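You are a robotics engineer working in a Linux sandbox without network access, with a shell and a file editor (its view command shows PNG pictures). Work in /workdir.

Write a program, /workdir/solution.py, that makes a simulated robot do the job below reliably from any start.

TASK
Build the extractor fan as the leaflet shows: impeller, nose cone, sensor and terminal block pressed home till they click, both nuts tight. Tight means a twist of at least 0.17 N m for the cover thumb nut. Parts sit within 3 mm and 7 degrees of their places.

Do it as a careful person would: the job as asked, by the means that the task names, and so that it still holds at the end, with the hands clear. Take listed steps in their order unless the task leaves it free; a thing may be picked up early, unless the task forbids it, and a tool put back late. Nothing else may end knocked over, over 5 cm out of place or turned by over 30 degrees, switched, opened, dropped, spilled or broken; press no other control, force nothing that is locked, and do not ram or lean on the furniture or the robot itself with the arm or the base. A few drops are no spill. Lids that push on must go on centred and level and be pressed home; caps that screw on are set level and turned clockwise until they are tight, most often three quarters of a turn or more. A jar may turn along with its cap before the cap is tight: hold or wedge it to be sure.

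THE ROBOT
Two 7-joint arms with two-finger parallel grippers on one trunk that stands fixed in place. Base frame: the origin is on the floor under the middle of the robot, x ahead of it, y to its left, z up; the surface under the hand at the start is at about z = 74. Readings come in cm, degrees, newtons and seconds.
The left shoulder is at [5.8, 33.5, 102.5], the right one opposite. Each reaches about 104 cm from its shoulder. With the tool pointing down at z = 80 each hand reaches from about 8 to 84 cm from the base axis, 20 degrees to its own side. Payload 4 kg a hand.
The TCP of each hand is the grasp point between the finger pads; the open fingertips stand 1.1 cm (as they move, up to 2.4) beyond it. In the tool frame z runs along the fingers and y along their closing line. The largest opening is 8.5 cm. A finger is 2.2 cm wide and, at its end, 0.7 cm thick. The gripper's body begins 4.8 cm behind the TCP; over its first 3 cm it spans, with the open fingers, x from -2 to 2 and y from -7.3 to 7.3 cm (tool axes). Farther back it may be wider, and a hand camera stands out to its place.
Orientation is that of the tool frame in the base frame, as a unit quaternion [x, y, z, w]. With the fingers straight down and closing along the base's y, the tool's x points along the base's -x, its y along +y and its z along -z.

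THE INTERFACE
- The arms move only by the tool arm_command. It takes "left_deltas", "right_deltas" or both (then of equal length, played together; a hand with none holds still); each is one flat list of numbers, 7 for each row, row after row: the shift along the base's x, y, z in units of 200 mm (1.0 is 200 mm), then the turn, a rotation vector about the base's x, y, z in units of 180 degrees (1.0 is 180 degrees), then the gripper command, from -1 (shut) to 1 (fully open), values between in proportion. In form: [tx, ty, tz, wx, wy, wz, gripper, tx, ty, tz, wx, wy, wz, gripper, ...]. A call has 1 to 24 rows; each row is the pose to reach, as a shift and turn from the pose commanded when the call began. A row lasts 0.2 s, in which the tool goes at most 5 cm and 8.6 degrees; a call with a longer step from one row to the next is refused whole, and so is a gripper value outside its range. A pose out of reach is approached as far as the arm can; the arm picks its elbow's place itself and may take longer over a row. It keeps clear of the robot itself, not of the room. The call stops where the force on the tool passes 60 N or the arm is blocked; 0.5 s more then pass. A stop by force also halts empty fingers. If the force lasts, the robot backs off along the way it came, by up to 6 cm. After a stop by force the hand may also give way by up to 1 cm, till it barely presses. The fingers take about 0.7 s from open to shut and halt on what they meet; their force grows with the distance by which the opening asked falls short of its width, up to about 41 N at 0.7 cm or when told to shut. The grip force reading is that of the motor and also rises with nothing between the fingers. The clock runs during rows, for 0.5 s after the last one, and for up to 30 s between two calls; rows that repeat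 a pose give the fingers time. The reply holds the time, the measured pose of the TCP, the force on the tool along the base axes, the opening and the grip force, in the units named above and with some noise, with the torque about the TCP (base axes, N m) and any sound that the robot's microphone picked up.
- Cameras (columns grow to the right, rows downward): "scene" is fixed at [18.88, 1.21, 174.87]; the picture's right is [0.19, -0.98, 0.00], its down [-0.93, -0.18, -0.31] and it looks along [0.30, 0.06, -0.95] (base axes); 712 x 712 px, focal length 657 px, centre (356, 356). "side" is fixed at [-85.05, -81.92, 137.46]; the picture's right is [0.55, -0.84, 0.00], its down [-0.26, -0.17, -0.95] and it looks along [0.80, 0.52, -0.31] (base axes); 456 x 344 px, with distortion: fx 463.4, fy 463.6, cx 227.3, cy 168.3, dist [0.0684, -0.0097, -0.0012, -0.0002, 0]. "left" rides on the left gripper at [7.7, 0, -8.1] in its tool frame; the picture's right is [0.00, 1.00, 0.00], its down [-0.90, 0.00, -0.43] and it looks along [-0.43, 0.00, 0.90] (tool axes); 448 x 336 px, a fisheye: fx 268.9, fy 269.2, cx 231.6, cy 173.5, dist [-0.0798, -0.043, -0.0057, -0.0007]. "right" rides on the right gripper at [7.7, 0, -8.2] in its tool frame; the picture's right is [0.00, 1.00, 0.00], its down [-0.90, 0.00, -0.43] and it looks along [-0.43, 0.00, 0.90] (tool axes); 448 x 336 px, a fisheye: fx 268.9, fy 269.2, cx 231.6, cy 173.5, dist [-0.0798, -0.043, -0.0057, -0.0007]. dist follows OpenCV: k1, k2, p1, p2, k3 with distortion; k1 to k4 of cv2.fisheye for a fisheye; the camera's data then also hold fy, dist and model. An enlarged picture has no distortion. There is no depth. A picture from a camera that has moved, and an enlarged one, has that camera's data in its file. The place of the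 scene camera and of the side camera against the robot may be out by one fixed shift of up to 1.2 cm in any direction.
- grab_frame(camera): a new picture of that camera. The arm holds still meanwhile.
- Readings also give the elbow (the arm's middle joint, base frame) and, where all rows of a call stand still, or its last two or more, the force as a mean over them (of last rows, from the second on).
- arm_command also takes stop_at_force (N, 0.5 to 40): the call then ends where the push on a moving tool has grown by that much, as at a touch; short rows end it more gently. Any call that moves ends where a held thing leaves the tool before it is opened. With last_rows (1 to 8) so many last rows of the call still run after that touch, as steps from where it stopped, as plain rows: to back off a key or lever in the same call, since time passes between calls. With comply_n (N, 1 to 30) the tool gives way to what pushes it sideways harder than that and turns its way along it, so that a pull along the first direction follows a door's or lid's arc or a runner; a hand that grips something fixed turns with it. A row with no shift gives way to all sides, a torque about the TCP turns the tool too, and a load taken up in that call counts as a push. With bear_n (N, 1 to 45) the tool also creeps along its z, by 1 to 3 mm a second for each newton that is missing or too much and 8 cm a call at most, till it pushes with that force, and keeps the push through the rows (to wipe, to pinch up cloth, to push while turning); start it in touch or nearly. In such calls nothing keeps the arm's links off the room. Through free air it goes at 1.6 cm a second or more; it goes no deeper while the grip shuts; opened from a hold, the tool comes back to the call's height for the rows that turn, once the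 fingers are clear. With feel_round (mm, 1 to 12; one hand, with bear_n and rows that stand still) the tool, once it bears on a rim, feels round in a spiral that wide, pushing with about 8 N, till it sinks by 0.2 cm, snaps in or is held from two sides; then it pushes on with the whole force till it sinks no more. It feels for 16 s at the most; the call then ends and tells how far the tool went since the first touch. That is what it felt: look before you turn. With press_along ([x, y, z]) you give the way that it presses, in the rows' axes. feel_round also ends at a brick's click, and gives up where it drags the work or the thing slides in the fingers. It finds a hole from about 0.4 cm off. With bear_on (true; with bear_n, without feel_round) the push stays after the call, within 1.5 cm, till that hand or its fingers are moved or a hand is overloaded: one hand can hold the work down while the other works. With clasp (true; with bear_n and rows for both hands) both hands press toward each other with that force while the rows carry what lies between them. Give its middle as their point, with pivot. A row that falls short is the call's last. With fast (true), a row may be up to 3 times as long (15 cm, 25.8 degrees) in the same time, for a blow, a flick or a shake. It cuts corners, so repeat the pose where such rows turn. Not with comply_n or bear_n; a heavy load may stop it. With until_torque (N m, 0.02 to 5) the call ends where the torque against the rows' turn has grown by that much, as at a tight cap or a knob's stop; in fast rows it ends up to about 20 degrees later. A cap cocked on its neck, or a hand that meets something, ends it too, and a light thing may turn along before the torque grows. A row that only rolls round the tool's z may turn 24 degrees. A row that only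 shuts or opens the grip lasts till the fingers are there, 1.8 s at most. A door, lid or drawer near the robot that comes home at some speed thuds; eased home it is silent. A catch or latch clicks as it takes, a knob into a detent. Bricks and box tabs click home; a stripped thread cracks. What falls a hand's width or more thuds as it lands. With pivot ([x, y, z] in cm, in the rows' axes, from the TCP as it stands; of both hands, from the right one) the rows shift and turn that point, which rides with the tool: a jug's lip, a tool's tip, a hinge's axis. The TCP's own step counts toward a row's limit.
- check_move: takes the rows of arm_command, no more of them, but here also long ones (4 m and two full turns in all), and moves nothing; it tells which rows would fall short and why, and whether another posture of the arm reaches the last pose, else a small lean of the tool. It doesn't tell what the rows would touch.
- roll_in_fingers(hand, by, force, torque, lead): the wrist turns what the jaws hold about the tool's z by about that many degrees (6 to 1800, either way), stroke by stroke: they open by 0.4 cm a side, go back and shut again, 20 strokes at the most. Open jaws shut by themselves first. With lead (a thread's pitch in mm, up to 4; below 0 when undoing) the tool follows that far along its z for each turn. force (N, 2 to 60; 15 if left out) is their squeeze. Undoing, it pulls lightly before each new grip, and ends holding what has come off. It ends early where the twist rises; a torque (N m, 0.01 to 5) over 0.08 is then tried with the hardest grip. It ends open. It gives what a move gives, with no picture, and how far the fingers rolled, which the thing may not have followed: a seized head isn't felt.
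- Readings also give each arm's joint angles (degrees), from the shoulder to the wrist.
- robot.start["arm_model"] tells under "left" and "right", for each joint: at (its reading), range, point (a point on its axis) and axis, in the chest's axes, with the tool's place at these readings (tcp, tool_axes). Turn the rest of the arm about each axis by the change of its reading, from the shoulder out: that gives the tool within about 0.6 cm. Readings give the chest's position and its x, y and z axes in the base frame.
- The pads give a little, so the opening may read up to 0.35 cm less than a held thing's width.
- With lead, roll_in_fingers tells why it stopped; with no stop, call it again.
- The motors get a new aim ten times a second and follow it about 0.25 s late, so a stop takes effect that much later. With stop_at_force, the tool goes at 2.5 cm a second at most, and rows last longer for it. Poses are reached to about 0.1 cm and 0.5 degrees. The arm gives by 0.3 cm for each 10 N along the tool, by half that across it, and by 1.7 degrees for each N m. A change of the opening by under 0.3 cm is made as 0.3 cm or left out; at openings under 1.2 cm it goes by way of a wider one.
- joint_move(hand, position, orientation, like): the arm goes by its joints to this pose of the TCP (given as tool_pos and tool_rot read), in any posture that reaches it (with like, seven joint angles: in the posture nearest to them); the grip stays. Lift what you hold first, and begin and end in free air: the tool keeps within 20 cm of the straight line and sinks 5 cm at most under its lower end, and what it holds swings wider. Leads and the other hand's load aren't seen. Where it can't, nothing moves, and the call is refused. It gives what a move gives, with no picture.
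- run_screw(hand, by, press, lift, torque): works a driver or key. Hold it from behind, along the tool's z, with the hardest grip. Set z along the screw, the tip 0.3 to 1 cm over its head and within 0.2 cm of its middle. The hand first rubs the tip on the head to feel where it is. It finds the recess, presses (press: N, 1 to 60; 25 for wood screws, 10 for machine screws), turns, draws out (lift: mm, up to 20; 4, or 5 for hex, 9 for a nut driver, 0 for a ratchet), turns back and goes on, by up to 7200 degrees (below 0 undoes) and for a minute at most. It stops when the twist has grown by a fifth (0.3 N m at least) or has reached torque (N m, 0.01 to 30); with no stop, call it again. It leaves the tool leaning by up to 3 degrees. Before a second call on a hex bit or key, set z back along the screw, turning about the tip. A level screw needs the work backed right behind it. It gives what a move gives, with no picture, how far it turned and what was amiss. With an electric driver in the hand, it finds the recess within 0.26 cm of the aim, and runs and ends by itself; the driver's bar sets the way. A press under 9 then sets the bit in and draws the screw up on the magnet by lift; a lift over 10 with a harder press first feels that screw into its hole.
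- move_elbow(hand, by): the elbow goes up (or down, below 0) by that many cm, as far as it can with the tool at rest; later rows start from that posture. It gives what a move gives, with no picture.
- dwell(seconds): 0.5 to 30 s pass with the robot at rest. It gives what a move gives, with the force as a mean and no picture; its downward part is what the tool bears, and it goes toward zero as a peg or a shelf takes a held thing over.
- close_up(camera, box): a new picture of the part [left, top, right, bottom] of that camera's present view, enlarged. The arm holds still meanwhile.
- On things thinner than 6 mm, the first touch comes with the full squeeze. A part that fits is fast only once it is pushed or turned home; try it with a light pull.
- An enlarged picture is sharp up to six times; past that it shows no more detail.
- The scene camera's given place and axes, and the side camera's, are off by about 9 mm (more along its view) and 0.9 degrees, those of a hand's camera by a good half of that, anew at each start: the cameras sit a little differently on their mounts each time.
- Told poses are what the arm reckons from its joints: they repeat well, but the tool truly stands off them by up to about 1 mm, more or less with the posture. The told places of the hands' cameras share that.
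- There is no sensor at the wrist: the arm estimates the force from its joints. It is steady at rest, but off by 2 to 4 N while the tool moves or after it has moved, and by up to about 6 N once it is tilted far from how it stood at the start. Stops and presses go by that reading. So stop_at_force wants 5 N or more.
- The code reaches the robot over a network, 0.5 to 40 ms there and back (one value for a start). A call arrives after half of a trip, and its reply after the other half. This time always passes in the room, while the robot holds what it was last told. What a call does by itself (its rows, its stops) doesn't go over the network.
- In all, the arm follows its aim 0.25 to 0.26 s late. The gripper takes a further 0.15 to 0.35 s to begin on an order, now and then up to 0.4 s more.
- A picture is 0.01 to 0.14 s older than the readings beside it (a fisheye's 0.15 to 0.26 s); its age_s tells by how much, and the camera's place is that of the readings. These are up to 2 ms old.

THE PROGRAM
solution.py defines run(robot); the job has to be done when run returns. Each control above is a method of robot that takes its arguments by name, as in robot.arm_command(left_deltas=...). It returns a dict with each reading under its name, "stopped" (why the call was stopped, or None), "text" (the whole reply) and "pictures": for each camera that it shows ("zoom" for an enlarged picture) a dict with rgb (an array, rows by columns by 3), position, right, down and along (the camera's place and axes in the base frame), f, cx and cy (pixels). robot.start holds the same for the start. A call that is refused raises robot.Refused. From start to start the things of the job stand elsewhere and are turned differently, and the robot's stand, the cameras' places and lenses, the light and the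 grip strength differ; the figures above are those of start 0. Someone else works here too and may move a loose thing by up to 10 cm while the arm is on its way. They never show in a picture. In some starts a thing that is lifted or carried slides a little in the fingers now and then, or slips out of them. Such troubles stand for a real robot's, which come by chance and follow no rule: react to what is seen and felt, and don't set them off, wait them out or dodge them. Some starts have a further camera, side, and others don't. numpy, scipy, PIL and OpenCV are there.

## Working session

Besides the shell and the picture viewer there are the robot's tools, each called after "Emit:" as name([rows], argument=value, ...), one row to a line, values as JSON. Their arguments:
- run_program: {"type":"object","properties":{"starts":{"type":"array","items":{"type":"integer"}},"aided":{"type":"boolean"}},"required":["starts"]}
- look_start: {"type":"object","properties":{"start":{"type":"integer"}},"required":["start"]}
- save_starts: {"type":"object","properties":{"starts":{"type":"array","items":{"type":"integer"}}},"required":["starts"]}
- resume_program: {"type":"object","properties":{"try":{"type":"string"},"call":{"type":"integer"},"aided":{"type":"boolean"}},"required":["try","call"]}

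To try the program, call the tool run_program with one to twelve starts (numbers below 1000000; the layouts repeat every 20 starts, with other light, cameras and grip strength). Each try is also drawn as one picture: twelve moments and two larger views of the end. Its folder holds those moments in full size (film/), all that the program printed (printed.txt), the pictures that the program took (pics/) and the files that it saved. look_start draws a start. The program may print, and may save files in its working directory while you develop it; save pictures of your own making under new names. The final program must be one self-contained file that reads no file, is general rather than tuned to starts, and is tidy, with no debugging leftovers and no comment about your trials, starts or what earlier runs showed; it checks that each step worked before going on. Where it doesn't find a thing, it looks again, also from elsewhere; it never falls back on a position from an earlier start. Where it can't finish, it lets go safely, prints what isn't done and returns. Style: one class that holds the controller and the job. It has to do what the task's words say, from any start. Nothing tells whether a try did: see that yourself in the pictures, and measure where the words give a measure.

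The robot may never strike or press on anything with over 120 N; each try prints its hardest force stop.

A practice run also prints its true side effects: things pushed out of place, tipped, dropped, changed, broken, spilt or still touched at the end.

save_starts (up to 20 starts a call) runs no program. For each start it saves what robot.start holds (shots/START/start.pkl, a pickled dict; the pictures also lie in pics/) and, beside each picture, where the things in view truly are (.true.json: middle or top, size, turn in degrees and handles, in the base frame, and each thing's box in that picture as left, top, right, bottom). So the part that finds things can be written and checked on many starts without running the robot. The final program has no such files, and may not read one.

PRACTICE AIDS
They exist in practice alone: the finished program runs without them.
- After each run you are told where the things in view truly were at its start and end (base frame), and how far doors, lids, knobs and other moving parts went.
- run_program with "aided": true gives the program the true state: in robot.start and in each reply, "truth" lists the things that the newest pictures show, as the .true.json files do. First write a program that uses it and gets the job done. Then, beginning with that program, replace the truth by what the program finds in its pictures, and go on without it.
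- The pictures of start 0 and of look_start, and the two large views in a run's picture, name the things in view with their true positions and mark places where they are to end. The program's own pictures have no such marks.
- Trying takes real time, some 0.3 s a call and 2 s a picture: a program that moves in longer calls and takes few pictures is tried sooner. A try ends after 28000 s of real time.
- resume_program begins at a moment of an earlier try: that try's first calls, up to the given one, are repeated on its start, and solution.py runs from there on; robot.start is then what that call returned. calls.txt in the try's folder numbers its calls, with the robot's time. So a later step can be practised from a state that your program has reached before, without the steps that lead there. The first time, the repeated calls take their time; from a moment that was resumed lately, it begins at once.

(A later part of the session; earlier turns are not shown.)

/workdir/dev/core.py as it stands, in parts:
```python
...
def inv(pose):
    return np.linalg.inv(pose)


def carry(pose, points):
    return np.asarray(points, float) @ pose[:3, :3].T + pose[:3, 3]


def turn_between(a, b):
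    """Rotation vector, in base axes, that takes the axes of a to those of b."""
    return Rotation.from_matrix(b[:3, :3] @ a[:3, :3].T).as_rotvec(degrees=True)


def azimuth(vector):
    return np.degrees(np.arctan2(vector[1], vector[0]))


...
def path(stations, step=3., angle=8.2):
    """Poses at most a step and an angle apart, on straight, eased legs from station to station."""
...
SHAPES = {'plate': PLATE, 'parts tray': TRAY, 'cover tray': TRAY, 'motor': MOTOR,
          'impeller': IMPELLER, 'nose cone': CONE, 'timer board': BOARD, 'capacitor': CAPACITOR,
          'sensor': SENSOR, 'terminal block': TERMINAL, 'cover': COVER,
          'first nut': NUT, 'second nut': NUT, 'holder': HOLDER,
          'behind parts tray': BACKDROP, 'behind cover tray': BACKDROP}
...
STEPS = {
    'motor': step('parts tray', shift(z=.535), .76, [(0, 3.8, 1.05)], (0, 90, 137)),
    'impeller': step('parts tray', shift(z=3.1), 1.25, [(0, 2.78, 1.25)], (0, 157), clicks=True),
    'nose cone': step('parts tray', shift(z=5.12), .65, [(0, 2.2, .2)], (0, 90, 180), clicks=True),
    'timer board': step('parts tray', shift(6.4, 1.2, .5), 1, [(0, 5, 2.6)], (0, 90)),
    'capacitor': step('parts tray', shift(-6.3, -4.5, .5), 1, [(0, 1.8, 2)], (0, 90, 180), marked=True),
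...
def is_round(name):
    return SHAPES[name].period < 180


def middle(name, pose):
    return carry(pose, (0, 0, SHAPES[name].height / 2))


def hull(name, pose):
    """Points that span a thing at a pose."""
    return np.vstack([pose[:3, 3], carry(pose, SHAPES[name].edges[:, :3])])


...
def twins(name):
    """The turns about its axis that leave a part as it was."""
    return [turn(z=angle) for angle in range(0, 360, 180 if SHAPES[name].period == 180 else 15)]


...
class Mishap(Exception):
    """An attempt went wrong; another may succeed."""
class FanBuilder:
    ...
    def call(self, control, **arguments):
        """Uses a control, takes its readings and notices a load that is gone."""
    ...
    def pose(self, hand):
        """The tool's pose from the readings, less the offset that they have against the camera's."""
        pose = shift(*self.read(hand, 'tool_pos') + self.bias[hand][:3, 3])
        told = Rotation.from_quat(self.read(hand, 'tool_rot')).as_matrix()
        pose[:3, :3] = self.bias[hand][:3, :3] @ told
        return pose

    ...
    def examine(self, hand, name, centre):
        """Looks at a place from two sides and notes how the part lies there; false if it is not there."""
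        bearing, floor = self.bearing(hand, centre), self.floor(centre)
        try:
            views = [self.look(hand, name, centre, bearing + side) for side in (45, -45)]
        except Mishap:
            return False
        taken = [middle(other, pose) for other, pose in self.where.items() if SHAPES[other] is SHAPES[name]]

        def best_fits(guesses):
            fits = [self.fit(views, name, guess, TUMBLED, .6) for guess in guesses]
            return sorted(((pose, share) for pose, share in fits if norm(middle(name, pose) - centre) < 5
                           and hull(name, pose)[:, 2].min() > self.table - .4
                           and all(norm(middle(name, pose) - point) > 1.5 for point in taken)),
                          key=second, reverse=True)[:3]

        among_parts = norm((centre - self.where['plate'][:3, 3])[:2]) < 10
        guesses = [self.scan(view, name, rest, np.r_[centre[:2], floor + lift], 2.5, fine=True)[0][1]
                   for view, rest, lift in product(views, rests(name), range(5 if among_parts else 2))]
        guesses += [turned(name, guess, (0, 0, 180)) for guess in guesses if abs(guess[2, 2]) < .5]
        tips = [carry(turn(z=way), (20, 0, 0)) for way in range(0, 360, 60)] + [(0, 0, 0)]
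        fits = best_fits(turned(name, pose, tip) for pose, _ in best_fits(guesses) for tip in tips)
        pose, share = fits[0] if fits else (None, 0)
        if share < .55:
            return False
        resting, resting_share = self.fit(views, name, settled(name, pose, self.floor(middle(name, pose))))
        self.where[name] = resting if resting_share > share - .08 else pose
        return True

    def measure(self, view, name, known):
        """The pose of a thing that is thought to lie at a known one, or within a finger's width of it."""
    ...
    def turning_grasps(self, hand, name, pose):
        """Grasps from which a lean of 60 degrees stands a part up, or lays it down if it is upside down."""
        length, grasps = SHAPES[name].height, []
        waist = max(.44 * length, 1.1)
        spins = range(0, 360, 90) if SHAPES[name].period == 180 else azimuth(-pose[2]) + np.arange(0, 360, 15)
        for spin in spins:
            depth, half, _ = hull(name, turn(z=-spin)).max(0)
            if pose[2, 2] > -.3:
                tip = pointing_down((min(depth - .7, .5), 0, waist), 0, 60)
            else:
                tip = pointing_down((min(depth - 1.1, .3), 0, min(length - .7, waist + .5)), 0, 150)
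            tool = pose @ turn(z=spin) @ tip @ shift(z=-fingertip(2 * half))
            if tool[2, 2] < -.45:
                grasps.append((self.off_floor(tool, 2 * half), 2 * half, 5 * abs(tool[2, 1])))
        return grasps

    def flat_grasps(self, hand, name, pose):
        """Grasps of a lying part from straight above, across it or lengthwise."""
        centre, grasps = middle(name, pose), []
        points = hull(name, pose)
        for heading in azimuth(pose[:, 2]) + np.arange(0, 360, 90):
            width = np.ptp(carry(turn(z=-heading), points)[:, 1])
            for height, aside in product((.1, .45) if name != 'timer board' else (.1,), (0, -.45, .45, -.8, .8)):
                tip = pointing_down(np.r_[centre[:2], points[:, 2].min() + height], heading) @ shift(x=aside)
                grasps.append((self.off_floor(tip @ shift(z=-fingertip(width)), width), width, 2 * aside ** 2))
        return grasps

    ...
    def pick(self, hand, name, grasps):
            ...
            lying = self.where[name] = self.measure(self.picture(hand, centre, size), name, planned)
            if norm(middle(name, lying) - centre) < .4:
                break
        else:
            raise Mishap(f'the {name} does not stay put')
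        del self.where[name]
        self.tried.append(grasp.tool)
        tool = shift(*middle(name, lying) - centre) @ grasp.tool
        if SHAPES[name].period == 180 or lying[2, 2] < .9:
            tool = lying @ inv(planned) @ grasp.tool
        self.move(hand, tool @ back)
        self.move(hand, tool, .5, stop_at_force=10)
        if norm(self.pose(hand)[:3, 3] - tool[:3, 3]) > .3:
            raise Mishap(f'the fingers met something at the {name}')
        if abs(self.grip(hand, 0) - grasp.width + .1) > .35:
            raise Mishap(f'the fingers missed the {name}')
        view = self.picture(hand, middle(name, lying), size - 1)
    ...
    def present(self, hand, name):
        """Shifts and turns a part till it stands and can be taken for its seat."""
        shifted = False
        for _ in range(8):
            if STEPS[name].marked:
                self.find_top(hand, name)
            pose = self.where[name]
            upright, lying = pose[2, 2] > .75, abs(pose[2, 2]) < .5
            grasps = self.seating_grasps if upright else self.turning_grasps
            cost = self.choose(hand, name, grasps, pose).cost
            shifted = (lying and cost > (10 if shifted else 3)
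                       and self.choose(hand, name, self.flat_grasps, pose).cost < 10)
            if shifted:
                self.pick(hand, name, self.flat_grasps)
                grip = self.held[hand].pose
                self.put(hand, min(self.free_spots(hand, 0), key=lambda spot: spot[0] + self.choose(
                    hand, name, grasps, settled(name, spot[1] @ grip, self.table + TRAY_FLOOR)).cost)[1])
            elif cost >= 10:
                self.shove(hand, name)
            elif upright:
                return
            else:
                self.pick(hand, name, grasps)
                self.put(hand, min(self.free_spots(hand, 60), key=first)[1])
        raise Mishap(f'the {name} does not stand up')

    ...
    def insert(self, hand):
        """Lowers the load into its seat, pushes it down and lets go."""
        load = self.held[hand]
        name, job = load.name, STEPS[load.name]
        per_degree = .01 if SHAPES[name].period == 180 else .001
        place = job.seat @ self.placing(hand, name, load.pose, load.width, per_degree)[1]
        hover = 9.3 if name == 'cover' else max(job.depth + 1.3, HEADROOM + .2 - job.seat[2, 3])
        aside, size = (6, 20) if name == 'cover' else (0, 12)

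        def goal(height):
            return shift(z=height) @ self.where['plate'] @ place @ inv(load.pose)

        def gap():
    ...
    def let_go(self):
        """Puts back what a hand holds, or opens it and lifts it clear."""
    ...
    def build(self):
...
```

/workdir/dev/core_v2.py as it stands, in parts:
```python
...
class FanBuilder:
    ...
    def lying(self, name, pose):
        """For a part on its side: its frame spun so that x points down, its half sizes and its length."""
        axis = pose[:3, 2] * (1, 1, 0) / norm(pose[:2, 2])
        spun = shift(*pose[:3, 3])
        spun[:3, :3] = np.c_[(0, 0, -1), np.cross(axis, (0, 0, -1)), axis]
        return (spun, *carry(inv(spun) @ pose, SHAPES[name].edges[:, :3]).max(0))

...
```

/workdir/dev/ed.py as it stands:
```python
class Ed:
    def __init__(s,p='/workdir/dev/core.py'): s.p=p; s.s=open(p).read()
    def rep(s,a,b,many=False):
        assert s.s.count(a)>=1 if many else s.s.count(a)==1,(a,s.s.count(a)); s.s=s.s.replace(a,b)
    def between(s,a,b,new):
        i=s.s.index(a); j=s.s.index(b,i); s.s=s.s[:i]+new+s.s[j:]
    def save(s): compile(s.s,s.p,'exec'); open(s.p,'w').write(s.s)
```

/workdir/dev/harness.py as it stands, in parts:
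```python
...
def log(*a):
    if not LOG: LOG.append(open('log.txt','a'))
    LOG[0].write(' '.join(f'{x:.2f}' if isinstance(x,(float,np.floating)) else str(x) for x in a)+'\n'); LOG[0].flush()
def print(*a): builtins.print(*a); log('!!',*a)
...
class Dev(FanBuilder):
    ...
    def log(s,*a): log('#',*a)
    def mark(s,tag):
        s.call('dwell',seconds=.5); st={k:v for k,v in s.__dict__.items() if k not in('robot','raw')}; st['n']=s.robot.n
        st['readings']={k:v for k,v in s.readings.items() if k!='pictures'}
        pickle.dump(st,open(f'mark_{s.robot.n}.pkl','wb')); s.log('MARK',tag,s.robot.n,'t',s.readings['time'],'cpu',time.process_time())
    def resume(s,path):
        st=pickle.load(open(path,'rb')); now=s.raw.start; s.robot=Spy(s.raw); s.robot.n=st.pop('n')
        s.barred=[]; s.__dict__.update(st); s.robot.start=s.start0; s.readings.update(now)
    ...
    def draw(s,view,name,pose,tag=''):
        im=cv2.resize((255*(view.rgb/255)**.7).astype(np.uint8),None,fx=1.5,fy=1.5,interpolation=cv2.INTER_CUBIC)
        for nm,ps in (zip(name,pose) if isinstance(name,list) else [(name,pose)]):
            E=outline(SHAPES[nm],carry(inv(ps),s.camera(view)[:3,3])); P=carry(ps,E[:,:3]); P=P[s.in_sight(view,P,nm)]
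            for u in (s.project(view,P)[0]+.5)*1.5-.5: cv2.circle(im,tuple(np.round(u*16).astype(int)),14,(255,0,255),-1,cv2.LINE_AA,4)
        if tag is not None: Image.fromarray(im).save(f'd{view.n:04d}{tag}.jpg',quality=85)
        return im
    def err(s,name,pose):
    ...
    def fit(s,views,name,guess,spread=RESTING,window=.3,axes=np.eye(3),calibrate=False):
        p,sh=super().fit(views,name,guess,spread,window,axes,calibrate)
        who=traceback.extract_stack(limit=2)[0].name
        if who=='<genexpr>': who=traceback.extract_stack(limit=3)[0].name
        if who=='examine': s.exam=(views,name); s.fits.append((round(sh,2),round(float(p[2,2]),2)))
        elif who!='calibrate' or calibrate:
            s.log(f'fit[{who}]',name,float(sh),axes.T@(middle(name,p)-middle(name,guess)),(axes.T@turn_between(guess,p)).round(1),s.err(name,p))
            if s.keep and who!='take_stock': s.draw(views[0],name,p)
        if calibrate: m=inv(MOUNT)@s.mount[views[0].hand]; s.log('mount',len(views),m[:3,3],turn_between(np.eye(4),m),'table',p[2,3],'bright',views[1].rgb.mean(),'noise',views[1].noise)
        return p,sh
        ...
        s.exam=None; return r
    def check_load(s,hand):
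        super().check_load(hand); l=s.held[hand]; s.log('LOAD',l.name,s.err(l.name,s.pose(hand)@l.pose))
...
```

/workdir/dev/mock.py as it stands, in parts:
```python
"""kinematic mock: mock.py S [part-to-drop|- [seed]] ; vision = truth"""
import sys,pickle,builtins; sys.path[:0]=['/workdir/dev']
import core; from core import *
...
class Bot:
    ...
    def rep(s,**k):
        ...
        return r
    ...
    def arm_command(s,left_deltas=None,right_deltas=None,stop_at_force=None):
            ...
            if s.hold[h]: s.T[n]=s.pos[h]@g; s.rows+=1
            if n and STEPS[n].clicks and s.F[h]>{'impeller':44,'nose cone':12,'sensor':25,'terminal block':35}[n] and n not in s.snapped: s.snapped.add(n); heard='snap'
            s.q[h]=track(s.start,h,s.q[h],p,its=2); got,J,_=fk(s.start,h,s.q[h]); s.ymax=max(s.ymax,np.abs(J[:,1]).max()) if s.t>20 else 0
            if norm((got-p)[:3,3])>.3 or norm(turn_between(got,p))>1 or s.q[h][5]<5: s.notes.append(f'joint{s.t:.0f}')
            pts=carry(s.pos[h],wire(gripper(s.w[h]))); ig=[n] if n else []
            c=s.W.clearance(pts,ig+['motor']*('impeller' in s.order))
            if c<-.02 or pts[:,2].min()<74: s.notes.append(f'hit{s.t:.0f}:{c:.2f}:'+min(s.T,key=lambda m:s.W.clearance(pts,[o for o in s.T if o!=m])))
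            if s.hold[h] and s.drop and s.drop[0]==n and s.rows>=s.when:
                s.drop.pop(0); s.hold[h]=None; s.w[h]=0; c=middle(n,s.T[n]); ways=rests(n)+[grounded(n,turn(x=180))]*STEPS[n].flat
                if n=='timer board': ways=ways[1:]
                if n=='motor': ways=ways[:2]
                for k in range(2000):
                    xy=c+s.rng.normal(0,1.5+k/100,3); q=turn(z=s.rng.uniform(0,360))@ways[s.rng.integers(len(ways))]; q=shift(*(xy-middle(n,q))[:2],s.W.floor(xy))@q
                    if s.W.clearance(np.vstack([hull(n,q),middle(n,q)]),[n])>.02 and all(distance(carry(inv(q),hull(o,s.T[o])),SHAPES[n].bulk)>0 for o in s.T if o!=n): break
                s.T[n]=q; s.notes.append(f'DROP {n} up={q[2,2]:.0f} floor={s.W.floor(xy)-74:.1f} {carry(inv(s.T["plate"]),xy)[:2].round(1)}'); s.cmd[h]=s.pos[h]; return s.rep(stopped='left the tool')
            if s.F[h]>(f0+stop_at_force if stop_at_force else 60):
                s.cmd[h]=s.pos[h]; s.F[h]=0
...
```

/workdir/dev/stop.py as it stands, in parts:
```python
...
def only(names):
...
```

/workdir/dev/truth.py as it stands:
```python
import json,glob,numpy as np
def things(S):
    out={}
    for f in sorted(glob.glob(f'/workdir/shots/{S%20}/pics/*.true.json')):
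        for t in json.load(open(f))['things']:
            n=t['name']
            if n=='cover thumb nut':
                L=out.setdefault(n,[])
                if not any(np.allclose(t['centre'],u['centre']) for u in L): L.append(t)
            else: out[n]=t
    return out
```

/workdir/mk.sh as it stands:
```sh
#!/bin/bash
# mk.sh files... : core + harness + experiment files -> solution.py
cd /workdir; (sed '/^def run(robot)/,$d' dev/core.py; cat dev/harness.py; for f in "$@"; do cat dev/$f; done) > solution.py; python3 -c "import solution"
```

```bash
cd /workdir && cat > /tmp/e.py <<'EOF'
import sys; sys.path.insert(0,'/workdir/dev')
from ed import Ed
e=Ed()
e.rep("[:3, 3])[:2]) < 10\n        guesses","[:3, 3])[:2]) < 13\n        guesses")
e.rep('''        """Grasps of a lying part from straight above, across it or lengthwise."""
        centre, grasps = middle(name, pose), []
        points = hull(name, pose)
        for heading in azimuth(pose[:, 2]) + np.arange(0, 360, 90):
''','''        """Grasps of a fallen part from straight above: across it or, unless it is aslant, lengthwise."""
        centre, points, rise, grasps = middle(name, pose), hull(name, pose), abs(pose[2, 2]), []
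        for heading in azimuth(pose[:, 2 * (rise < .97)]) + np.arange(0, 360, 180 if .3 < rise < .97 else 90):
''')
e.rep('''            upright, lying = pose[2, 2] > .75, abs(pose[2, 2]) < .5
''','''            upright = pose[2, 2] > .75
''')
e.rep("shifted = (lying and cost","shifted = (not upright and cost")
e.rep("spins = range(0, 360, 90) if SHAPES[name].period == 180 else azimuth(-pose[2]) + np.arange(0, 360, 15)","spins = azimuth(-pose[2]) + np.arange(0, 360, 15) if is_round(name) else range(0, 360, 90)")
e.rep("range(0, 360, 180 if SHAPES[name].period == 180 else 15)]","range(0, 360, 15 if is_round(name) else 180)]")
e.rep("if SHAPES[name].period == 180 or lying[2, 2] < .9:","if not is_round(name) or lying[2, 2] < .9:")
e.rep("per_degree = .01 if SHAPES[name].period == 180 else .001","per_degree = .001 if is_round(name) else .01")
e.save()
h=Ed('/workdir/dev/harness.py')
h.rep('''        if who=='examine': s.exam=(views,name); s.fits.append((round(sh,2),round(float(p[2,2]),2)))
''','''        if who=='measure': s.tries.append(sh)
        elif who in('examine','best_fits'): s.exam=(views,name); s.fits.append((round(sh,2),round(float(p[2,2]),2)))
''')
h.rep('''    def check_load(s,hand):''','''    def measure(s,view,name,known):
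        s.tries=[]; who=traceback.extract_stack(limit=2)[0].name
        try: p=super().measure(view,name,known)
        except Mishap: s.log(f'fit[{who}]',name,'LOST',max(s.tries),s.err(name,known)); s.draw(view,name,known); raise
        s.log(f'fit[{who}]',name,float(max(s.tries)),middle(name,p)-middle(name,known),turn_between(known,p).round(1),s.err(name,p)); s.draw(view,name,p); return p
    def check_load(s,hand):''')
h.save()
EOF
python3 /tmp/e.py; grep -n "\.flat\b" dev/*.py; sed -i 's/ways=rests(n)+\[grounded(n,turn(x=180))\]\*STEPS\[n\].flat/ways=rests(n)+[grounded(n,turn(x=180))]*(n in("sensor","terminal block"))/; s/if n==.motor.: ways=ways\[:2\]/if n=="impeller": ways=ways[:1]/' dev/mock.py
cat > dev/drop.py <<'EOF'
class Drop(Dev):
    todo=list(STEPS); inserting=False; rng=None; span=(.15,1.)
    def insert(s,hand):
        s.inserting=True
        try: return super().insert(hand)
        finally: s.inserting=False
    def follow(s,hand,poses,**o):
        l=s.held[hand]
        if l and s.inserting and l.name in Drop.todo and len(poses)>6:
            Drop.todo.remove(l.name); Drop.rng=Drop.rng or np.random.default_rng(int(abs(s.where['plate'][0,3])*1e4))
            k=int(len(poses)*Drop.rng.uniform(*Drop.span)); poses=poses+poses[-1:]*4
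            if k>16: super().follow(hand,poses[:k-8]); poses=poses[k-8:]; k=8
            a=s.aim[hand]; rows=[np.r_[(p[:3,3]-a[:3,3])/20,turn_between(a,p)/180,(0 if i<k-2 else min(l.width+2,8.5))/4.25-1] for i,p in enumerate(poses[:k+3])]
            s.held[hand]=None; s.call('arm_command',**{hand+'_deltas':np.ravel(rows).tolist()}); s.aim[hand]=s.pose(hand); s.asked[hand]=l.width+2
            s.last_seen=middle(l.name,s.aim[hand]@l.pose); s.log('UNWIND-no: DROP',l.name,'from',middle(l.name,poses[k]@l.pose),'plate frame',carry(inv(s.where['plate']),middle(l.name,poses[k]@l.pose)))
            raise Mishap(f'the {l.name} was DROPPED')
        return super().follow(hand,poses,**o)
    def persist(s,task,recovery=lambda:None,attempts=4):
        name=list(STEPS)[len(s.finished)]
        if name=='impeller' and 'motor' not in s.seated or name=='nose cone' and 'impeller' not in s.seated or 'nut' in name and 'cover' not in s.seated: return
        try: return super().persist(task,recovery,attempts)
        except Mishap: print('FAILED',name); s.let_go()
    def search(s,hand,name):
        s.mark('search '+name); return super().search(hand,name)
def main(robot,path=None):
    s=Drop(robot)
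    if path: s.resume(path)
    try: s.build()
    except Exception: print(traceback.format_exc()); raise
    s.log('END t',s.readings['time'],'cpu',time.process_time())
EOF
export OMP_NUM_THREADS=1; (timeout 570 python3 dev/mock.py "range(0,12)" motor > /tmp/m0.out 2>&1) & (timeout 570 python3 dev/mock.py "range(0,12)" "first nut" > /tmp/m1.out 2>&1); wait; cat /tmp/m0.out /tmp/m1.out
```

```text
dev/core_v2.py:221:    return [poses[1], poses[0], poses[3]] if STEPS[name].flat else poses
dev/core_v2.py:997:        if STEPS[name].flat:
dev/core_v3.py:257:    if STEPS[name].flat:
dev/core_v4.py:274:    if STEPS[name].flat:
dev/core_v5.py:274:    if STEPS[name].flat:
dev/core_v6.py:275:    if STEPS[name].flat:
dev/mock.py:68:                s.drop.pop(0); s.hold[h]=None; s.w[h]=0; c=middle(n,s.T[n]); ways=rests(n)+[grounded(n,turn(x=180))]*STEPS[n].flat
dev/off.py:11:        if n in STEPS and STEPS[n].flat: s.where[n]=shift(*t['centre'][:2],74.98)@turn(z=t['yaw'])@turn(y=90)@shift(z=-SHAPES[n].height/2)
dev/off.py:23:        if job.flat:
Traceback (most recent call last):
  File "/workdir/dev/mock.py", line 134, in <module>
    for n in a[1].split(','): builtins.print(trial(S%20,[n],S,n),flush=True)
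                                             ~~~~~^^^^^^^^^^^^^^
  File "/workdir/dev/mock.py", line 115, in trial
    b=Bot(S,drop,seed); out=[]; core.print=lambda *a:out.append(' '.join(map(str,a))); m=M(b)
  File "/workdir/dev/mock.py", line 10, in __init__
    s.start=pickle.load(open(f'/workdir/shots/{S}/start.pkl','rb')); s.W=world(S); s.T=s.W.where; s.rng=np.random.default_rng(seed); s.drop=list(drop); s.notes=[]
                                                                         ~~~~~^^^
  File "/workdir/dev/off.py", line 11, in world
    if n in STEPS and STEPS[n].flat: s.where[n]=shift(*t['centre'][:2],74.98)@turn(z=t['yaw'])@turn(y=90)@shift(z=-SHAPES[n].height/2)
                      ^^^^^^^^^^^^^
AttributeError: 'types.SimpleNamespace' object has no attribute 'flat'
Traceback (most recent call last):
  File "/workdir/dev/mock.py", line 134, in <module>
    for n in a[1].split(','): builtins.print(trial(S%20,[n],S,n),flush=True)
                                             ~~~~~^^^^^^^^^^^^^^
  File "/workdir/dev/mock.py", line 115, in trial
    b=Bot(S,drop,seed); out=[]; core.print=lambda *a:out.append(' '.join(map(str,a))); m=M(b)
  File "/workdir/dev/mock.py", line 10, in __init__
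    s.start=pickle.load(open(f'/workdir/shots/{S}/start.pkl','rb')); s.W=world(S); s.T=s.W.where; s.rng=np.random.default_rng(seed); s.drop=list(drop); s.notes=[]
                                                                         ~~~~~^^^
  File "/workdir/dev/off.py", line 11, in world
    if n in STEPS and STEPS[n].flat: s.where[n]=shift(*t['centre'][:2],74.98)@turn(z=t['yaw'])@turn(y=90)@shift(z=-SHAPES[n].height/2)
                      ^^^^^^^^^^^^^
AttributeError: 'types.SimpleNamespace' object has no attribute 'flat'
```

```bash
cd /workdir && sed -i 's/STEPS\[n\].flat/STEPS[n].tilts[0]/; s/job.flat/job.tilts[0]/' dev/off.py; sed -i 's/\]\*STEPS\[n\].flat/]*(STEPS[n].tilts[0]>0)/' dev/mock.py; grep -n "ways=" dev/mock.py | cut -c1-220; export OMP_NUM_THREADS=1; (timeout 570 python3 dev/mock.py "range(0,12)" motor > /tmp/m0.out 2>&1) & (timeout 570 python3 dev/mock.py "range(0,12)" "first nut" > /tmp/m1.out 2>&1); wait; cat /tmp/m0.out /tmp/m1.out
```

```text
68:                s.drop.pop(0); s.hold[h]=None; s.w[h]=0; c=middle(n,s.T[n]); ways=rests(n)+[grounded(n,turn(x=180))]*(n in("sensor","terminal block"))
69:                if n=='timer board': ways=ways[1:]
70:                if n=="impeller": ways=ways[:1]
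0/0 t=201 y=49/47 unw=1 motor left the fingers. ok | DROP motor up=-1 floor=0.4 [-24.5  -0.2]
1/1 t=84 y=48/53 unw=0 motor left the fingers. ok | DROP motor up=1 floor=0.4 [-19.2  -7.9]
2/2 t=136 y=51/47 unw=0 motor left the fingers. ok | DROP motor up=-1 floor=0.0 [  1.6 -13.1]
3/3 t=85 y=45/46 unw=0 motor left the fingers. ok | DROP motor up=1 floor=0.4 [-18.9  -7.7]
4/4 t=113 y=53/53 unw=0 motor left the fingers. ok | DROP motor up=0 floor=0.0 [-9.7 -1.9]
5/5 t=144 y=55/56 unw=1 motor left the fingers. ok | DROP motor up=-1 floor=0.4 [-13.3  -9.9]
6/6 t=143 y=46/49 unw=0 motor left the fingers. ok | DROP motor up=-1 floor=0.0 [-15.5  -1.8]
7/7 t=94 y=49/50 unw=1 motor left the fingers. ok | DROP motor up=1 floor=0.4 [-18.6  -2.4]
8/8 t=177 y=48/45 unw=1 motor left the fingers. ok | DROP motor up=-1 floor=0.0 [-11.   -5.6]
9/9 t=153 y=51/47 unw=0 motor left the fingers. Trouble: no way to get at the motor. Trouble: no way to get at the motor. Trouble: no  | DROP motor up=0 floor=0.5 [6. 6.]
10/10 t=185 y=47/44 unw=0 motor left the fingers. ok | DROP motor up=-1 floor=0.0 [-11.2  -3.3]
11/11 t=85 y=44/46 unw=0 motor left the fingers. ok | DROP motor up=1 floor=0.0 [-13.6  -5.9]
0/0 t=241 y=55/47 unw=0 first nut left the fingers. ok | DROP first nut up=-1 floor=0.4 [ 12.5 -11.2] hit81:-0.08:first nut hit81:-0.20:first nut drag
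1/1 t=148 y=45/53 unw=0 first nut left the fingers. ok | DROP first nut up=1 floor=0.4 [23.9 -5.1]
2/2 t=229 y=51/47 unw=0 first nut left the fingers. ok | DROP first nut up=-1 floor=0.0 [12.2 -6.6]
3/3 t=151 y=51/46 unw=0 first nut left the fingers. ok | DROP first nut up=0 floor=0.4 [25.3 -6.8]
4/4 t=146 y=50/53 unw=0 first nut left the fingers. ok | DROP first nut up=0 floor=0.4 [31.1 -7.4]
5/5 t=150 y=45/56 unw=0 first nut left the fingers. ok | DROP first nut up=1 floor=0.4 [27.6 -9.8]
6/6 t=214 y=45/49 unw=0 first nut left the fingers. ok | DROP first nut up=-1 floor=7.3 [ 8.1 -5.5]
7/7 t=159 y=53/50 unw=1 first nut left the fingers. ok | DROP first nut up=1 floor=0.4 [18.4 -9.9]
8/8 t=188 y=54/45 unw=1 first nut left the fingers. ok | DROP first nut up=1 floor=7.3 [ 5.  -4.5] hit61:-0.05:first nut
9/9 t=175 y=46/47 unw=0 first nut left the fingers. ok | DROP first nut up=0 floor=7.3 [ 5.7 -7.1] hit86:-0.10:second nut hit86:-0.28:second nut hit86:-0.44:second nut
10/10 t=205 y=46/44 unw=0 first nut left the fingers. ok | DROP first nut up=-1 floor=0.4 [ 15.6 -10. ]
11/11 t=147 y=46/46 unw=0 first nut left the fingers. ok | DROP first nut up=1 floor=0.0 [12.6 -5.7]
```

```bash
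cd /workdir && cat dev/stop.py; cat dev/r1.py; ls runs/034_start17/mark*; cat > dev/r1.py <<'EOF'
def run(robot):
    only(['motor']); main(robot,'/workdir/runs/034_start17/mark_80.pkl')
EOF
./mk.sh stop.py r1.py
```

```text
class Done(Exception): pass
def only(names):
    inst=Dev.install
    def install(s,name):
        if name not in names: raise Done
        return inst(s,name)
    Dev.install=install
    b=Dev.build
    def build(s):
        try: b(s)
        except Done: print('done with',names)
    Dev.build=build
def run(robot):
    only(['sensor'])
    def present(s,hand,name):
        s.find_top(hand,name); s.shove(hand,name); s.find_top(hand,name)
        for g in (s.turning_grasps,s.flat_grasps): s.choose(hand,name,g,s.where[name])
        s.shove(hand,name)
        s.find_top(hand,'terminal block'); s.shove(hand,'terminal block'); s.shove(hand,'capacitor')
        raise Done
    Dev.present=present
    main(robot,'/workdir/runs/028_start2/mark_179.pkl')
runs/034_start17/mark_121.pkl
runs/034_start17/mark_147.pkl
runs/034_start17/mark_175.pkl
runs/034_start17/mark_298.pkl
runs/034_start17/mark_60.pkl
runs/034_start17/mark_70.pkl
runs/034_start17/mark_80.pkl
```

Emit:
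resume_program(try="034_start17", call=80, aided=true)

```text
start 17: the program ran to its end; ended at 432 s after 115 calls; force stops 0; side effects: none; picture: runs/035_start17/film.png
truly, at the start (base frame, cm): fan back plate middle [46.7, 9.7, 78.1], turned -91.0 degrees; fan motor middle [39.9, 34.5, 76.3], turned 97.0 degrees; timer board middle [56.2, 28.3, 76.5], turned -98.0 degrees; capacitor middle [58.1, 42.8, 76.3], turned -98.0 degrees; fan cover middle [51.0, -16.4, 78.6], turned -74.0 degrees; impeller middle [44.1, 43.0, 75.7], turned 63.0 degrees; nose cone middle [49.8, 27.1, 75.1], turned 0.0 degrees; humidity sensor middle [45.5, 35.0, 75.0], turned -171.0 degrees; terminal block middle [43.4, 26.9, 75.0], turned 164.0 degrees; cover thumb nut middle [38.1, -22.8, 75.5], turned 11.0 degrees; cover thumb nut middle [40.2, -27.2, 75.5], turned -71.0 degrees; fan parts tray middle [49.7, 35.3, 74.7], turned -98.0 degrees; fan cover tray middle [48.2, -19.6, 74.6], turned -71.0 degrees; fan leaflet middle [82.1, 15.2, 87.3], turned -87.0 degrees
truly, at the end (base frame, cm): fan back plate middle [46.7, 9.7, 78.1], turned -91.0 degrees; fan motor middle [46.8, 9.8, 76.4], turned -178.0 degrees; timer board middle [56.3, 28.3, 76.5], turned -98.0 degrees; capacitor middle [58.1, 42.8, 76.3], turned -98.0 degrees; fan cover middle [51.0, -16.4, 78.6], turned -74.0 degrees; impeller middle [44.1, 43.0, 75.7], turned 63.0 degrees; nose cone middle [49.8, 27.1, 75.1], turned 0.0 degrees; humidity sensor middle [45.5, 35.0, 75.0], turned 169.0 degrees; terminal block middle [43.4, 26.9, 75.0], turned 164.0 degrees; cover thumb nut middle [38.1, -22.8, 75.5], turned 11.0 degrees; cover thumb nut middle [40.2, -27.2, 75.5], turned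 -71.0 degrees; fan parts tray middle [49.7, 35.3, 74.7], turned -98.0 degrees; fan cover tray middle [48.2, -19.6, 74.6], turned -71.0 degrees; fan leaflet middle [82.1, 15.2, 87.3], turned -87.0 degrees
Trouble: the motor left the fingers.
done with ['motor']
```

```bash
cd /workdir && grep -E '^(!!|# )' runs/035_start17/log.txt | cut -c1-190; cat > dev/r2.py <<'EOF'
def run(robot): main(robot)
EOF
./mk.sh drop.py r2.py
```

```text
# MARK install motor 81 t 210.60 cpu 0.35
# scan[<genexpr>] motor [0.52 0.45 0.34] | err[ 6.1  -3.06  0.43] yaw=55.0 tilt=136 foot=72.9
# scan[<genexpr>] motor [0.37 0.36 0.28] | err[8.3  5.74 0.42] yaw=55.0 tilt=136 foot=72.9
# scan[<genexpr>] motor [0.56 0.52 0.49] | err[ 6.   -3.56  0.07] yaw=55.0 tilt=136 foot=72.9
# EXAMINE motor [37.5  30.14 75.97] True [(0.93, -0.72), (0.92, -0.72), (0.92, -0.72), (0.51, -0.77), (0.34, -0.56), (0.32, -0.04), (0.32, -0.42), (0.32, -0.62)] rest [(0.89, -0.73)] | err[0
# choose present left motor turning_grasps 11.47 open 5.19 hd -47 lean 13 strain 1
# choose present left motor flat_grasps 1.75 open 4.50 hd -47 lean 0 strain 0.00
# choose pick left motor flat_grasps 1.75 open 4.50 hd -47 lean 0 strain 0.00
# fit[pick] motor 0.92 [-0.02 -0.02  0.  ] [-0.  -0.  -0.2] | err[-0.    0.01  0.06] yaw=55.0 tilt=136 foot=72.9
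# fit[pick] motor 0.90 [-0.01 -0.01 -0.  ] [-0.  -0.  -0.2] | err[-0.02 -0.01  0.06] yaw=55.0 tilt=136 foot=72.9
# choose present left motor turning_grasps 0.41 open 5.19 hd 30 lean 13 strain 0.14
# choose pick left motor turning_grasps 0.41 open 5.19 hd 30 lean 13 strain 0.14
# fit[pick] motor 0.95 [ 0.02  0.04 -0.  ] [ 0.  -0.  -2.7] | err[-0.04 -0.02  0.08] yaw=130.0 tilt=136 foot=72.9
# fit[pick] motor 0.94 [ 0.04  0.01 -0.  ] [ 0.  -0.   0.1] | err[ 0.   -0.02  0.07] yaw=130.0 tilt=136 foot=72.9
!! Trouble: the motor left the fingers.
# scan[find_plate] plate [0.73 0.31] | err[-0.02 -0.03  0.08] yaw=-91.0 tilt=0 foot=74.0
# fit[find_plate] plate 0.86 [-0.02  0.01  0.  ] [-0.  -0.   0.5] | err[-0.05 -0.02  0.08] yaw=-91.0 tilt=0 foot=74.0
# scan[find_tray] parts tray [0.97 0.58] | err[-0.04  0.18 -0.07] yaw=-98.0 tilt=0 foot=74.0
# fit[find_tray] parts tray 1.00 [ 0.19 -0.02 -0.01] [ 0. -0. -1.] | err[ 0.15  0.15 -0.08] yaw=-98.0 tilt=0 foot=74.0
# scan[<genexpr>] impeller [1.5  0.77 0.64] | err[-0.05  0.05  0.05] yaw=63.0 tilt=0 foot=74.4
# fit[take_stock] impeller 0.89 [ 0.02 -0.05 -0.  ] [ 0.  -0.  -0.3] | err[-0.03  0.    0.05] yaw=63.0 tilt=0 foot=74.4
# scan[<genexpr>] timer board [0.92 0.61 0.54] | err[-0.15  0.15  0.03] yaw=-98.0 tilt=0 foot=74.4
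# fit[take_stock] timer board 0.76 [ 0.07 -0.14  0.  ] [-0.   0.   0.1] | err[-0.09  0.01  0.03] yaw=-98.0 tilt=0 foot=74.4
# scan[<genexpr>] motor [0.62 0.54 0.28] | err[-0.15 -0.55  0.43] yaw=156.0 tilt=137 foot=72.8
# fit[take_stock] motor 0.49 [ 0.03 -0.03  0.  ] [ 0.  -0.   3.4] | err[-0.12 -0.58  0.43] yaw=156.0 tilt=137 foot=72.8
# scan[<genexpr>] terminal block [1.75 1.24 0.32] | err[-0.05 -0.15  0.01] yaw=164.0 tilt=90 foot=74.4
# fit[take_stock] terminal block 0.84 [ 0.05  0.15 -0.  ] [-0.   0.  -1.8] | err[ 0.   -0.    0.01] yaw=164.0 tilt=90 foot=74.4
# scan[<genexpr>] capacitor [1.32 0.85 0.57] | err[0.05 0.15 0.03] yaw=-98.0 tilt=0 foot=74.4
# fit[take_stock] capacitor 0.78 [-0.03 -0.06 -0.  ] [ 0.  -0.   0.3] | err[0.02 0.09 0.03] yaw=-98.0 tilt=0 foot=74.4
# scan[<genexpr>] sensor [1.75 1.13 0.67] | err[0.05 0.05 0.01] yaw=76.0 tilt=90 foot=74.4
# fit[take_stock] sensor 0.95 [-0.08 -0.07 -0.  ] [-0.   0.  -1.2] | err[-0.03 -0.02  0.  ] yaw=76.0 tilt=90 foot=74.4
# scan[<genexpr>] nose cone [0.95 0.77 0.41] | err[0.05 0.15 0.08] yaw=0.0 tilt=0 foot=74.4
# fit[take_stock] nose cone 0.83 [-0.03 -0.11  0.  ] [-0.   0.   5.7] | err[0.02 0.04 0.08] yaw=0.0 tilt=0 foot=74.4
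# MARK install motor 121 t 289.70 cpu 24.88
# scan[<genexpr>] motor [0.59 0.51 0.38] | err[-0.1  -0.61  0.43] yaw=156.0 tilt=137 foot=72.8
# scan[<genexpr>] motor [0.39 0.23 0.21] | err[-10.5   -3.61   0.42] yaw=156.0 tilt=137 foot=72.8
# scan[<genexpr>] motor [0.78 0.62 0.48] | err[-0.   -0.01  0.07] yaw=156.0 tilt=137 foot=72.8
# EXAMINE motor [56.7  38.19 75.97] True [(0.94, -0.73), (0.94, -0.73), (0.94, -0.73), (0.94, -0.73), (0.93, -0.73), (0.93, -0.73), (0.93, -0.73), (0.93, -0.73)] rest [(0.94, -0.73)] | err[0
# choose present left motor turning_grasps 1.01 open 5.19 hd 88 lean 13 strain 0.54
# choose pick left motor turning_grasps 1.01 open 5.19 hd 88 lean 13 strain 0.54
# fit[pick] motor 0.97 [0.01 0.02 0.  ] [-0.   0.  -0.3] | err[0.01 0.06 0.06] yaw=156.0 tilt=137 foot=72.8
# fit[pick] motor 0.95 [0.01 0.03 0.  ] [-0.   0.   0.1] | err[0.   0.09 0.06] yaw=156.0 tilt=137 foot=72.8
# choose present left motor turning_grasps 10.65 open 5.19 hd 90 lean -30 strain 1
# choose present left motor flat_grasps 0.68 open 5.20 hd 0 lean 0 strain 0.00
# choose pick left motor flat_grasps 0.68 open 5.20 hd 0 lean 0 strain 0.00
# fit[pick] motor 0.89 [-0.01 -0.03  0.  ] [-0.  -0.   0.4] | err[0.04 0.04 0.02] yaw=-179.0 tilt=90 foot=73.7
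# fit[pick] motor 0.84 [ 0.01  0.   -0.  ] [0.  0.  0.1] | err[0.05 0.04 0.02] yaw=-179.0 tilt=90 foot=73.7
# choose present left motor turning_grasps 0.68 open 5.19 hd -150 lean -30 strain 0.18
# choose pick left motor turning_grasps 0.68 open 5.19 hd -150 lean -30 strain 0.18
# fit[pick] motor 0.91 [-0.07 -0.11 -0.01] [ 0.  -0.  -0.1] | err[-0.12 -0.05  0.01] yaw=-60.0 tilt=90 foot=73.7
# fit[pick] motor 0.77 [ 0.05  0.03 -0.03] [ 0.  -0.1  0.1] | err[-0.07 -0.02 -0.01] yaw=-60.0 tilt=90 foot=73.7
# choose present left motor seating_grasps 1.36 open 5.20 hd 21 lean 0 strain 0.00
# choose pick left motor seating_grasps 1.36 open 5.20 hd 21 lean 0 strain 0.00
# fit[pick] motor 0.88 [ 0.01 -0.    0.  ] [-0.  -0.   2.6] | err[-0.04 -0.03  0.03] yaw=-153.0 tilt=0 foot=74.4
# fit[pick] motor 0.86 [ 0.03 -0.    0.  ] [-0.  0.  0.] | err[-0.01 -0.04  0.03] yaw=-153.0 tilt=0 foot=74.4
# MARK insert 183 t 412.20 cpu 41.46
# fit[check_load] motor 0.85 [ 0.  0. -0.] [-0.  0. -0.] | err[-0.06 -0.03  0.02] yaw=-178.0 tilt=0 foot=79.7
# LOAD motor | err[-0.06 -0.03  0.02] yaw=-178.0 tilt=0 foot=79.7
# fit[check_plate] plate 0.75 [ 0.03  0.04 -0.  ] [-0. -0. -0.] | err[-0.02  0.01  0.07] yaw=-91.0 tilt=0 foot=74.0
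# fit[standing_proud] motor 0.91 [ 0.02  0.04 -0.06] [-0.5  0.  -0.2] | err[-0.1  -0.05 -0.01] yaw=-178.0 tilt=0 foot=74.5
# fit[standing_proud] motor 0.46 [-0.02  0.05 -0.22] [-0.7 -0.8  0. ] | err[-0.14 -0.04  0.44] yaw=-178.0 tilt=0 foot=74.5
!! done with ['motor']
# END t 431.50 cpu 43.41
```

```bash
cd /workdir && grep -B8 -A1 "left the fingers" runs/035_start17/log.txt | sed 's/ q=\[[^]]*\]//' | cut -c1-260; echo; grep -c "slid\|fit\[check_load\]" runs/03[34]*/log.txt; grep -h "fit\[check_load\]" runs/02[5-8]*/log.txt runs/03[34]*/log.txt | awk '{print}' | cut -c1-90 | python3 -c "
import sys,re
import numpy as np
for l in sys.stdin:
    m=re.findall(r'\[([-\d. e]+)\]',l)
    if len(m)>=2:
        a=np.array(m[0].split(),float); b=np.array(m[1].split(),float)
        if np.abs(a).max()>.1 or np.abs(b).max()>2: print(l.strip())
"; sed -n 1,3p runs/034_start17/calls.txt; ls runs/034_start17
```

```text
# fit[pick] motor 0.95 [ 0.02  0.04 -0.  ] [ 0.  -0.  -2.7] | err[-0.04 -0.02  0.08] yaw=130.0 tilt=136 foot=72.9
107 arm_command {'left_deltas': 1} t=255.5 pos=[54.82, 37.28, 82.46] F=[-0.3, 0.6, -0.2] T=[0.09, -0.03, -0.04] w=5.23 g=0.0
108 arm_command {'left_deltas': 13, 'stop_at_force': 10} t=258.6 pos=[55.85, 37.73, 77.7] F=[-0.9, 0.9, -0.8] T=[0.03, -0.34, 0.04] w=5.23 g=0.0
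109 arm_command {'left_deltas': 1} t=260.7 pos=[55.84, 37.73, 77.71] F=[-0.9, 0.8, -0.7] T=[0.04, -0.36, 0.03] w=3.78 g=39.3
110 dwell {'seconds': 0.5}
111 close_up {'camera': 'left', 'box': [161, 156, 296, 292]}
# fit[pick] motor 0.94 [ 0.04  0.01 -0.  ] [ 0.  -0.   0.1] | err[ 0.   -0.02  0.07] yaw=130.0 tilt=136 foot=72.9
112 arm_command {'left_deltas': 3} t=263.2 pos=[55.92, 37.64, 80.0] F=[-1.1, -1.1, 2.8] T=[0.04, -0.2, -0.08] w=2.77 g=4.6
!! Trouble: the motor left the fingers.
113 arm_command {'left_deltas': 1} t=265.2 pos=[55.98, 37.58, 80.3] F=[-1.0, -0.8, 3.2] T=[0.33, 0.04, 0.14] w=3.94 g=0.1

runs/033_start12/log.txt:10
runs/033_start13/log.txt:18
runs/033_start14/log.txt:11
runs/033_start15/log.txt:10
runs/034_start16/log.txt:10
runs/034_start17/log.txt:0
runs/034_start18/log.txt:10
runs/034_start19/log.txt:11
# fit[check_load] capacitor 0.83 [-0.13  0.04  0.  ] [0.  0.4 0.1] | err[0.03 0.09 0.07] y
# fit[check_load] capacitor 0.91 [-0.18  0.03  0.09] [ 0.4  2.  -0.2] | err[ 0.02  0.13 -0
# fit[check_load] timer board 0.68 [ 0.17 -0.03  0.  ] [ 0.  -0.6  0.6] | err[-0.07 -0.25
# fit[check_load] timer board 0.95 [-0.05  0.01  0.35] [-0.1  0.3  0.4] | err[-0.08 -0.03
# fit[check_load] timer board 0.59 [0.21 0.02 0.  ] [-0.1 -0.6  0.1] | err[-0.11 -0.15  0.
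# fit[check_load] timer board 0.92 [ 0.   -0.    0.34] [ 0. -0. -0.] | err[-0.06  0.06 -0.
# fit[check_load] first nut 0.80 [-0.13 -0.01  0.  ] [ 0.1 -0.2  0. ] | err[ 0.07 -0.06 -0
# fit[check_load] first nut 0.77 [-0.13 -0.01 -0.03] [ 0.1 -1.   0. ] | err[ 0.06 -0.05 -0
# fit[check_load] second nut 0.76 [-0.13 -0.02 -0.  ] [-0.  -0.2  0. ] | err[ 0.05 -0.01 -
# fit[check_load] timer board 0.45 [ 0.15 -0.03  0.  ] [ 0.  -0.1  0.2] | err[ 0.04 -0.06
# fit[check_load] timer board 0.72 [-0.04  0.02  0.55] [-0.1  2.7 -0.1] | err[-0.02  0.13
1 1.3 s arm_command
2 10.0 s joint_move
3 10.8 s arm_command
calls.txt
d0007.jpg
d0031.jpg
d0035.jpg
d0059.jpg
d0063.jpg
d0068.jpg
d0076.jpg
d0079.jpg
d0086.jpg
d0089.jpg
d0105.jpg
d0108.jpg
d0112.jpg
d0117.jpg
d0120.jpg
d0127.jpg
d0130.jpg
d0136.jpg
d0143.jpg
d0146.jpg
d0159.jpg
d0162.jpg
d0166.jpg
d0171.jpg
d0174.jpg
d0282.jpg
d0285.jpg
d0289.jpg
d0294.jpg
d0297.jpg
d0316.jpg
d0319.jpg
d0323.jpg
film
film.png
log.txt
mark_121.pkl
mark_147.pkl
mark_175.pkl
mark_298.pkl
mark_60.pkl
mark_70.pkl
mark_80.pkl
pics
printed.txt
solution.py
view0007.pkl
view0010.pkl
view0013.pkl
view0016.pkl
view0019.pkl
view0022.pkl
view0025.pkl
view0028.pkl
view0031.pkl
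view0035.pkl
view0038.pkl
view0041.pkl
view0044.pkl
view0047.pkl
view0050.pkl
view0053.pkl
view0056.pkl
view0059.pkl
view0063.pkl
view0068.pkl
view0076.pkl
view0079.pkl
view0083.pkl
view0086.pkl
view0089.pkl
view0096.pkl
view0099.pkl
view0102.pkl
view0105.pkl
view0108.pkl
view0112.pkl
view0117.pkl
view0120.pkl
view0124.pkl
view0127.pkl
view0130.pkl
view0136.pkl
view0143.pkl
view0146.pkl
view0150.pkl
view0153.pkl
view0156.pkl
view0159.pkl
view0162.pkl
view0166.pkl
view0171.pkl
view0174.pkl
view0178.pkl
view0181.pkl
view0184.pkl
view0187.pkl
view0190.pkl
view0193.pkl
view0196.pkl
view0199.pkl
view0202.pkl
view0205.pkl
view0208.pkl
view0211.pkl
view0214.pkl
view0217.pkl
view0220.pkl
view0223.pkl
view0226.pkl
view0229.pkl
view0232.pkl
view0236.pkl
view0239.pkl
view0242.pkl
view0245.pkl
view0248.pkl
view0251.pkl
view0254.pkl
view0257.pkl
view0260.pkl
view0263.pkl
view0267.pkl
view0270.pkl
view0273.pkl
view0276.pkl
view0279.pkl
view0282.pkl
view0285.pkl
view0289.pkl
view0294.pkl
view0297.pkl
view0301.pkl
view0304.pkl
view0307.pkl
view0310.pkl
view0313.pkl
view0316.pkl
view0319.pkl
view0323.pkl
```

Emit:
run_program(starts=[20,21], aided=true)

```text
start 20: the program ran to its end; ended at 2351 s after 1088 calls; force stops 0; side effects: none; picture: runs/036_start20/film.png
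truly, at the start (base frame, cm): fan back plate middle [41.8, 0.3, 78.1], turned -76.0 degrees; fan motor middle [35.1, 22.1, 76.3], turned -88.0 degrees; timer board middle [52.1, 22.8, 76.5], turned -88.0 degrees; capacitor middle [53.2, 26.5, 76.3], turned 18.0 degrees; fan cover middle [48.4, -25.7, 78.6], turned 172.0 degrees; impeller middle [34.6, 32.9, 75.7], turned -161.0 degrees; nose cone middle [41.4, 24.6, 75.1], turned 37.0 degrees; humidity sensor middle [43.0, 37.3, 75.0], turned -102.0 degrees; terminal block middle [49.9, 31.3, 75.0], turned 28.0 degrees; cover thumb nut middle [33.4, -16.5, 75.5], turned -1.0 degrees; cover thumb nut middle [31.8, -30.0, 75.5], turned -60.0 degrees; fan cover tray middle [44.3, -26.1, 74.6], turned -101.0 degrees; fan parts tray middle [44.4, 28.5, 74.7], turned -88.0 degrees; fan leaflet middle [78.0, 11.9, 87.3], turned -104.0 degrees
truly, at the end (base frame, cm): fan back plate middle [41.7, 0.3, 78.1], turned -75.0 degrees; fan motor middle [41.7, 0.3, 76.4], turned -83.0 degrees; timer board middle [44.5, -5.6, 76.6], turned 105.0 degrees; capacitor middle [35.7, 5.2, 76.4], turned 152.0 degrees; fan cover middle [41.7, 0.3, 78.7], turned -75.0 degrees; impeller middle [41.7, 0.3, 78.5], turned -168.0 degrees; nose cone middle [41.7, 0.3, 80.0], turned 68.0 degrees; humidity sensor middle [40.5, 6.6, 76.2], turned -74.0 degrees; terminal block middle [35.6, -1.3, 76.0], turned -75.0 degrees; cover thumb nut middle [46.2, 8.2, 82.4], turned 91.0 degrees; cover thumb nut middle [37.2, -7.5, 82.4], turned 17.0 degrees; fan parts tray middle [44.4, 28.5, 74.7], turned -88.0 degrees; fan cover tray middle [44.3, -26.1, 74.6], turned -101.0 degrees
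Trouble: the motor was DROPPED.
Trouble: the impeller was DROPPED.
Trouble: the nose cone was DROPPED.
Trouble: the fingers missed the nose cone.
Trouble: the timer board was DROPPED.
Trouble: no room to set the timer board down.
Trouble: no room to set the timer board down.
Trouble: the capacitor was DROPPED.
Trouble: the sensor was DROPPED.
Trouble: it found no way there; nothing moved.
Trouble: the terminal block was DROPPED.
Trouble: the cover was DROPPED.
Trouble: the first nut was DROPPED.
Trouble: the second nut was DROPPED.
The fan is built.

start 21: the program ran to its end; ended at 1286 s after 716 calls; force stops 0; side effects: none; picture: runs/036_start21/film.png
truly, at the start (base frame, cm): fan back plate middle [50.8, 11.0, 78.1], turned -95.0 degrees; fan motor middle [43.3, 33.7, 76.3], turned -25.0 degrees; timer board middle [61.0, 31.6, 76.5], turned -90.0 degrees; capacitor middle [62.5, 39.3, 76.3], turned 84.0 degrees; fan cover middle [58.5, -13.8, 78.6], turned -91.0 degrees; impeller middle [49.1, 43.3, 75.7], turned 74.0 degrees; nose cone middle [53.6, 34.5, 75.1], turned 93.0 degrees; humidity sensor middle [60.9, 35.0, 75.0], turned -171.0 degrees; terminal block middle [64.5, 45.8, 75.0], turned 81.0 degrees; cover thumb nut middle [42.9, -12.6, 75.5], turned -32.0 degrees; cover thumb nut middle [42.1, -3.7, 75.5], turned 138.0 degrees; fan parts tray middle [53.6, 37.6, 74.7], turned -90.0 degrees; fan cover tray middle [55.0, -13.7, 74.6], turned -91.0 degrees
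truly, at the end (base frame, cm): fan back plate middle [50.8, 11.0, 78.1], turned -95.0 degrees; fan motor middle [50.9, 10.9, 76.4], turned -29.0 degrees; timer board middle [51.5, 4.5, 76.6], turned 85.0 degrees; capacitor middle [46.9, 17.6, 76.4], turned -9.0 degrees; fan cover middle [55.7, -6.2, 79.2], turned -91.0 degrees; impeller middle [50.9, 11.0, 78.5], turned 62.0 degrees; nose cone middle [50.9, 10.9, 80.0], turned 126.0 degrees; humidity sensor middle [51.8, 17.3, 76.2], turned -95.0 degrees; terminal block middle [44.5, 11.5, 76.0], turned 85.0 degrees; cover thumb nut middle [42.9, -12.6, 75.5], turned -32.0 degrees; cover thumb nut middle [42.1, -3.7, 75.5], turned 138.0 degrees; fan parts tray middle [53.6, 37.6, 74.7], turned -90.0 degrees
Trouble: the motor was DROPPED.
Trouble: the motor left the fingers.
Trouble: the impeller was DROPPED.
Trouble: the nose cone was DROPPED.
Trouble: the timer board was DROPPED.
Trouble: the capacitor was DROPPED.
Trouble: the sensor was DROPPED.
Trouble: the terminal block was DROPPED.
Trouble: the cover was DROPPED.
Trouble: the tray on the right was not found.
Trouble: the tray on the right was not found.
Trouble: the tray on the right was not found.
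FAILED cover
The fan is built.
```

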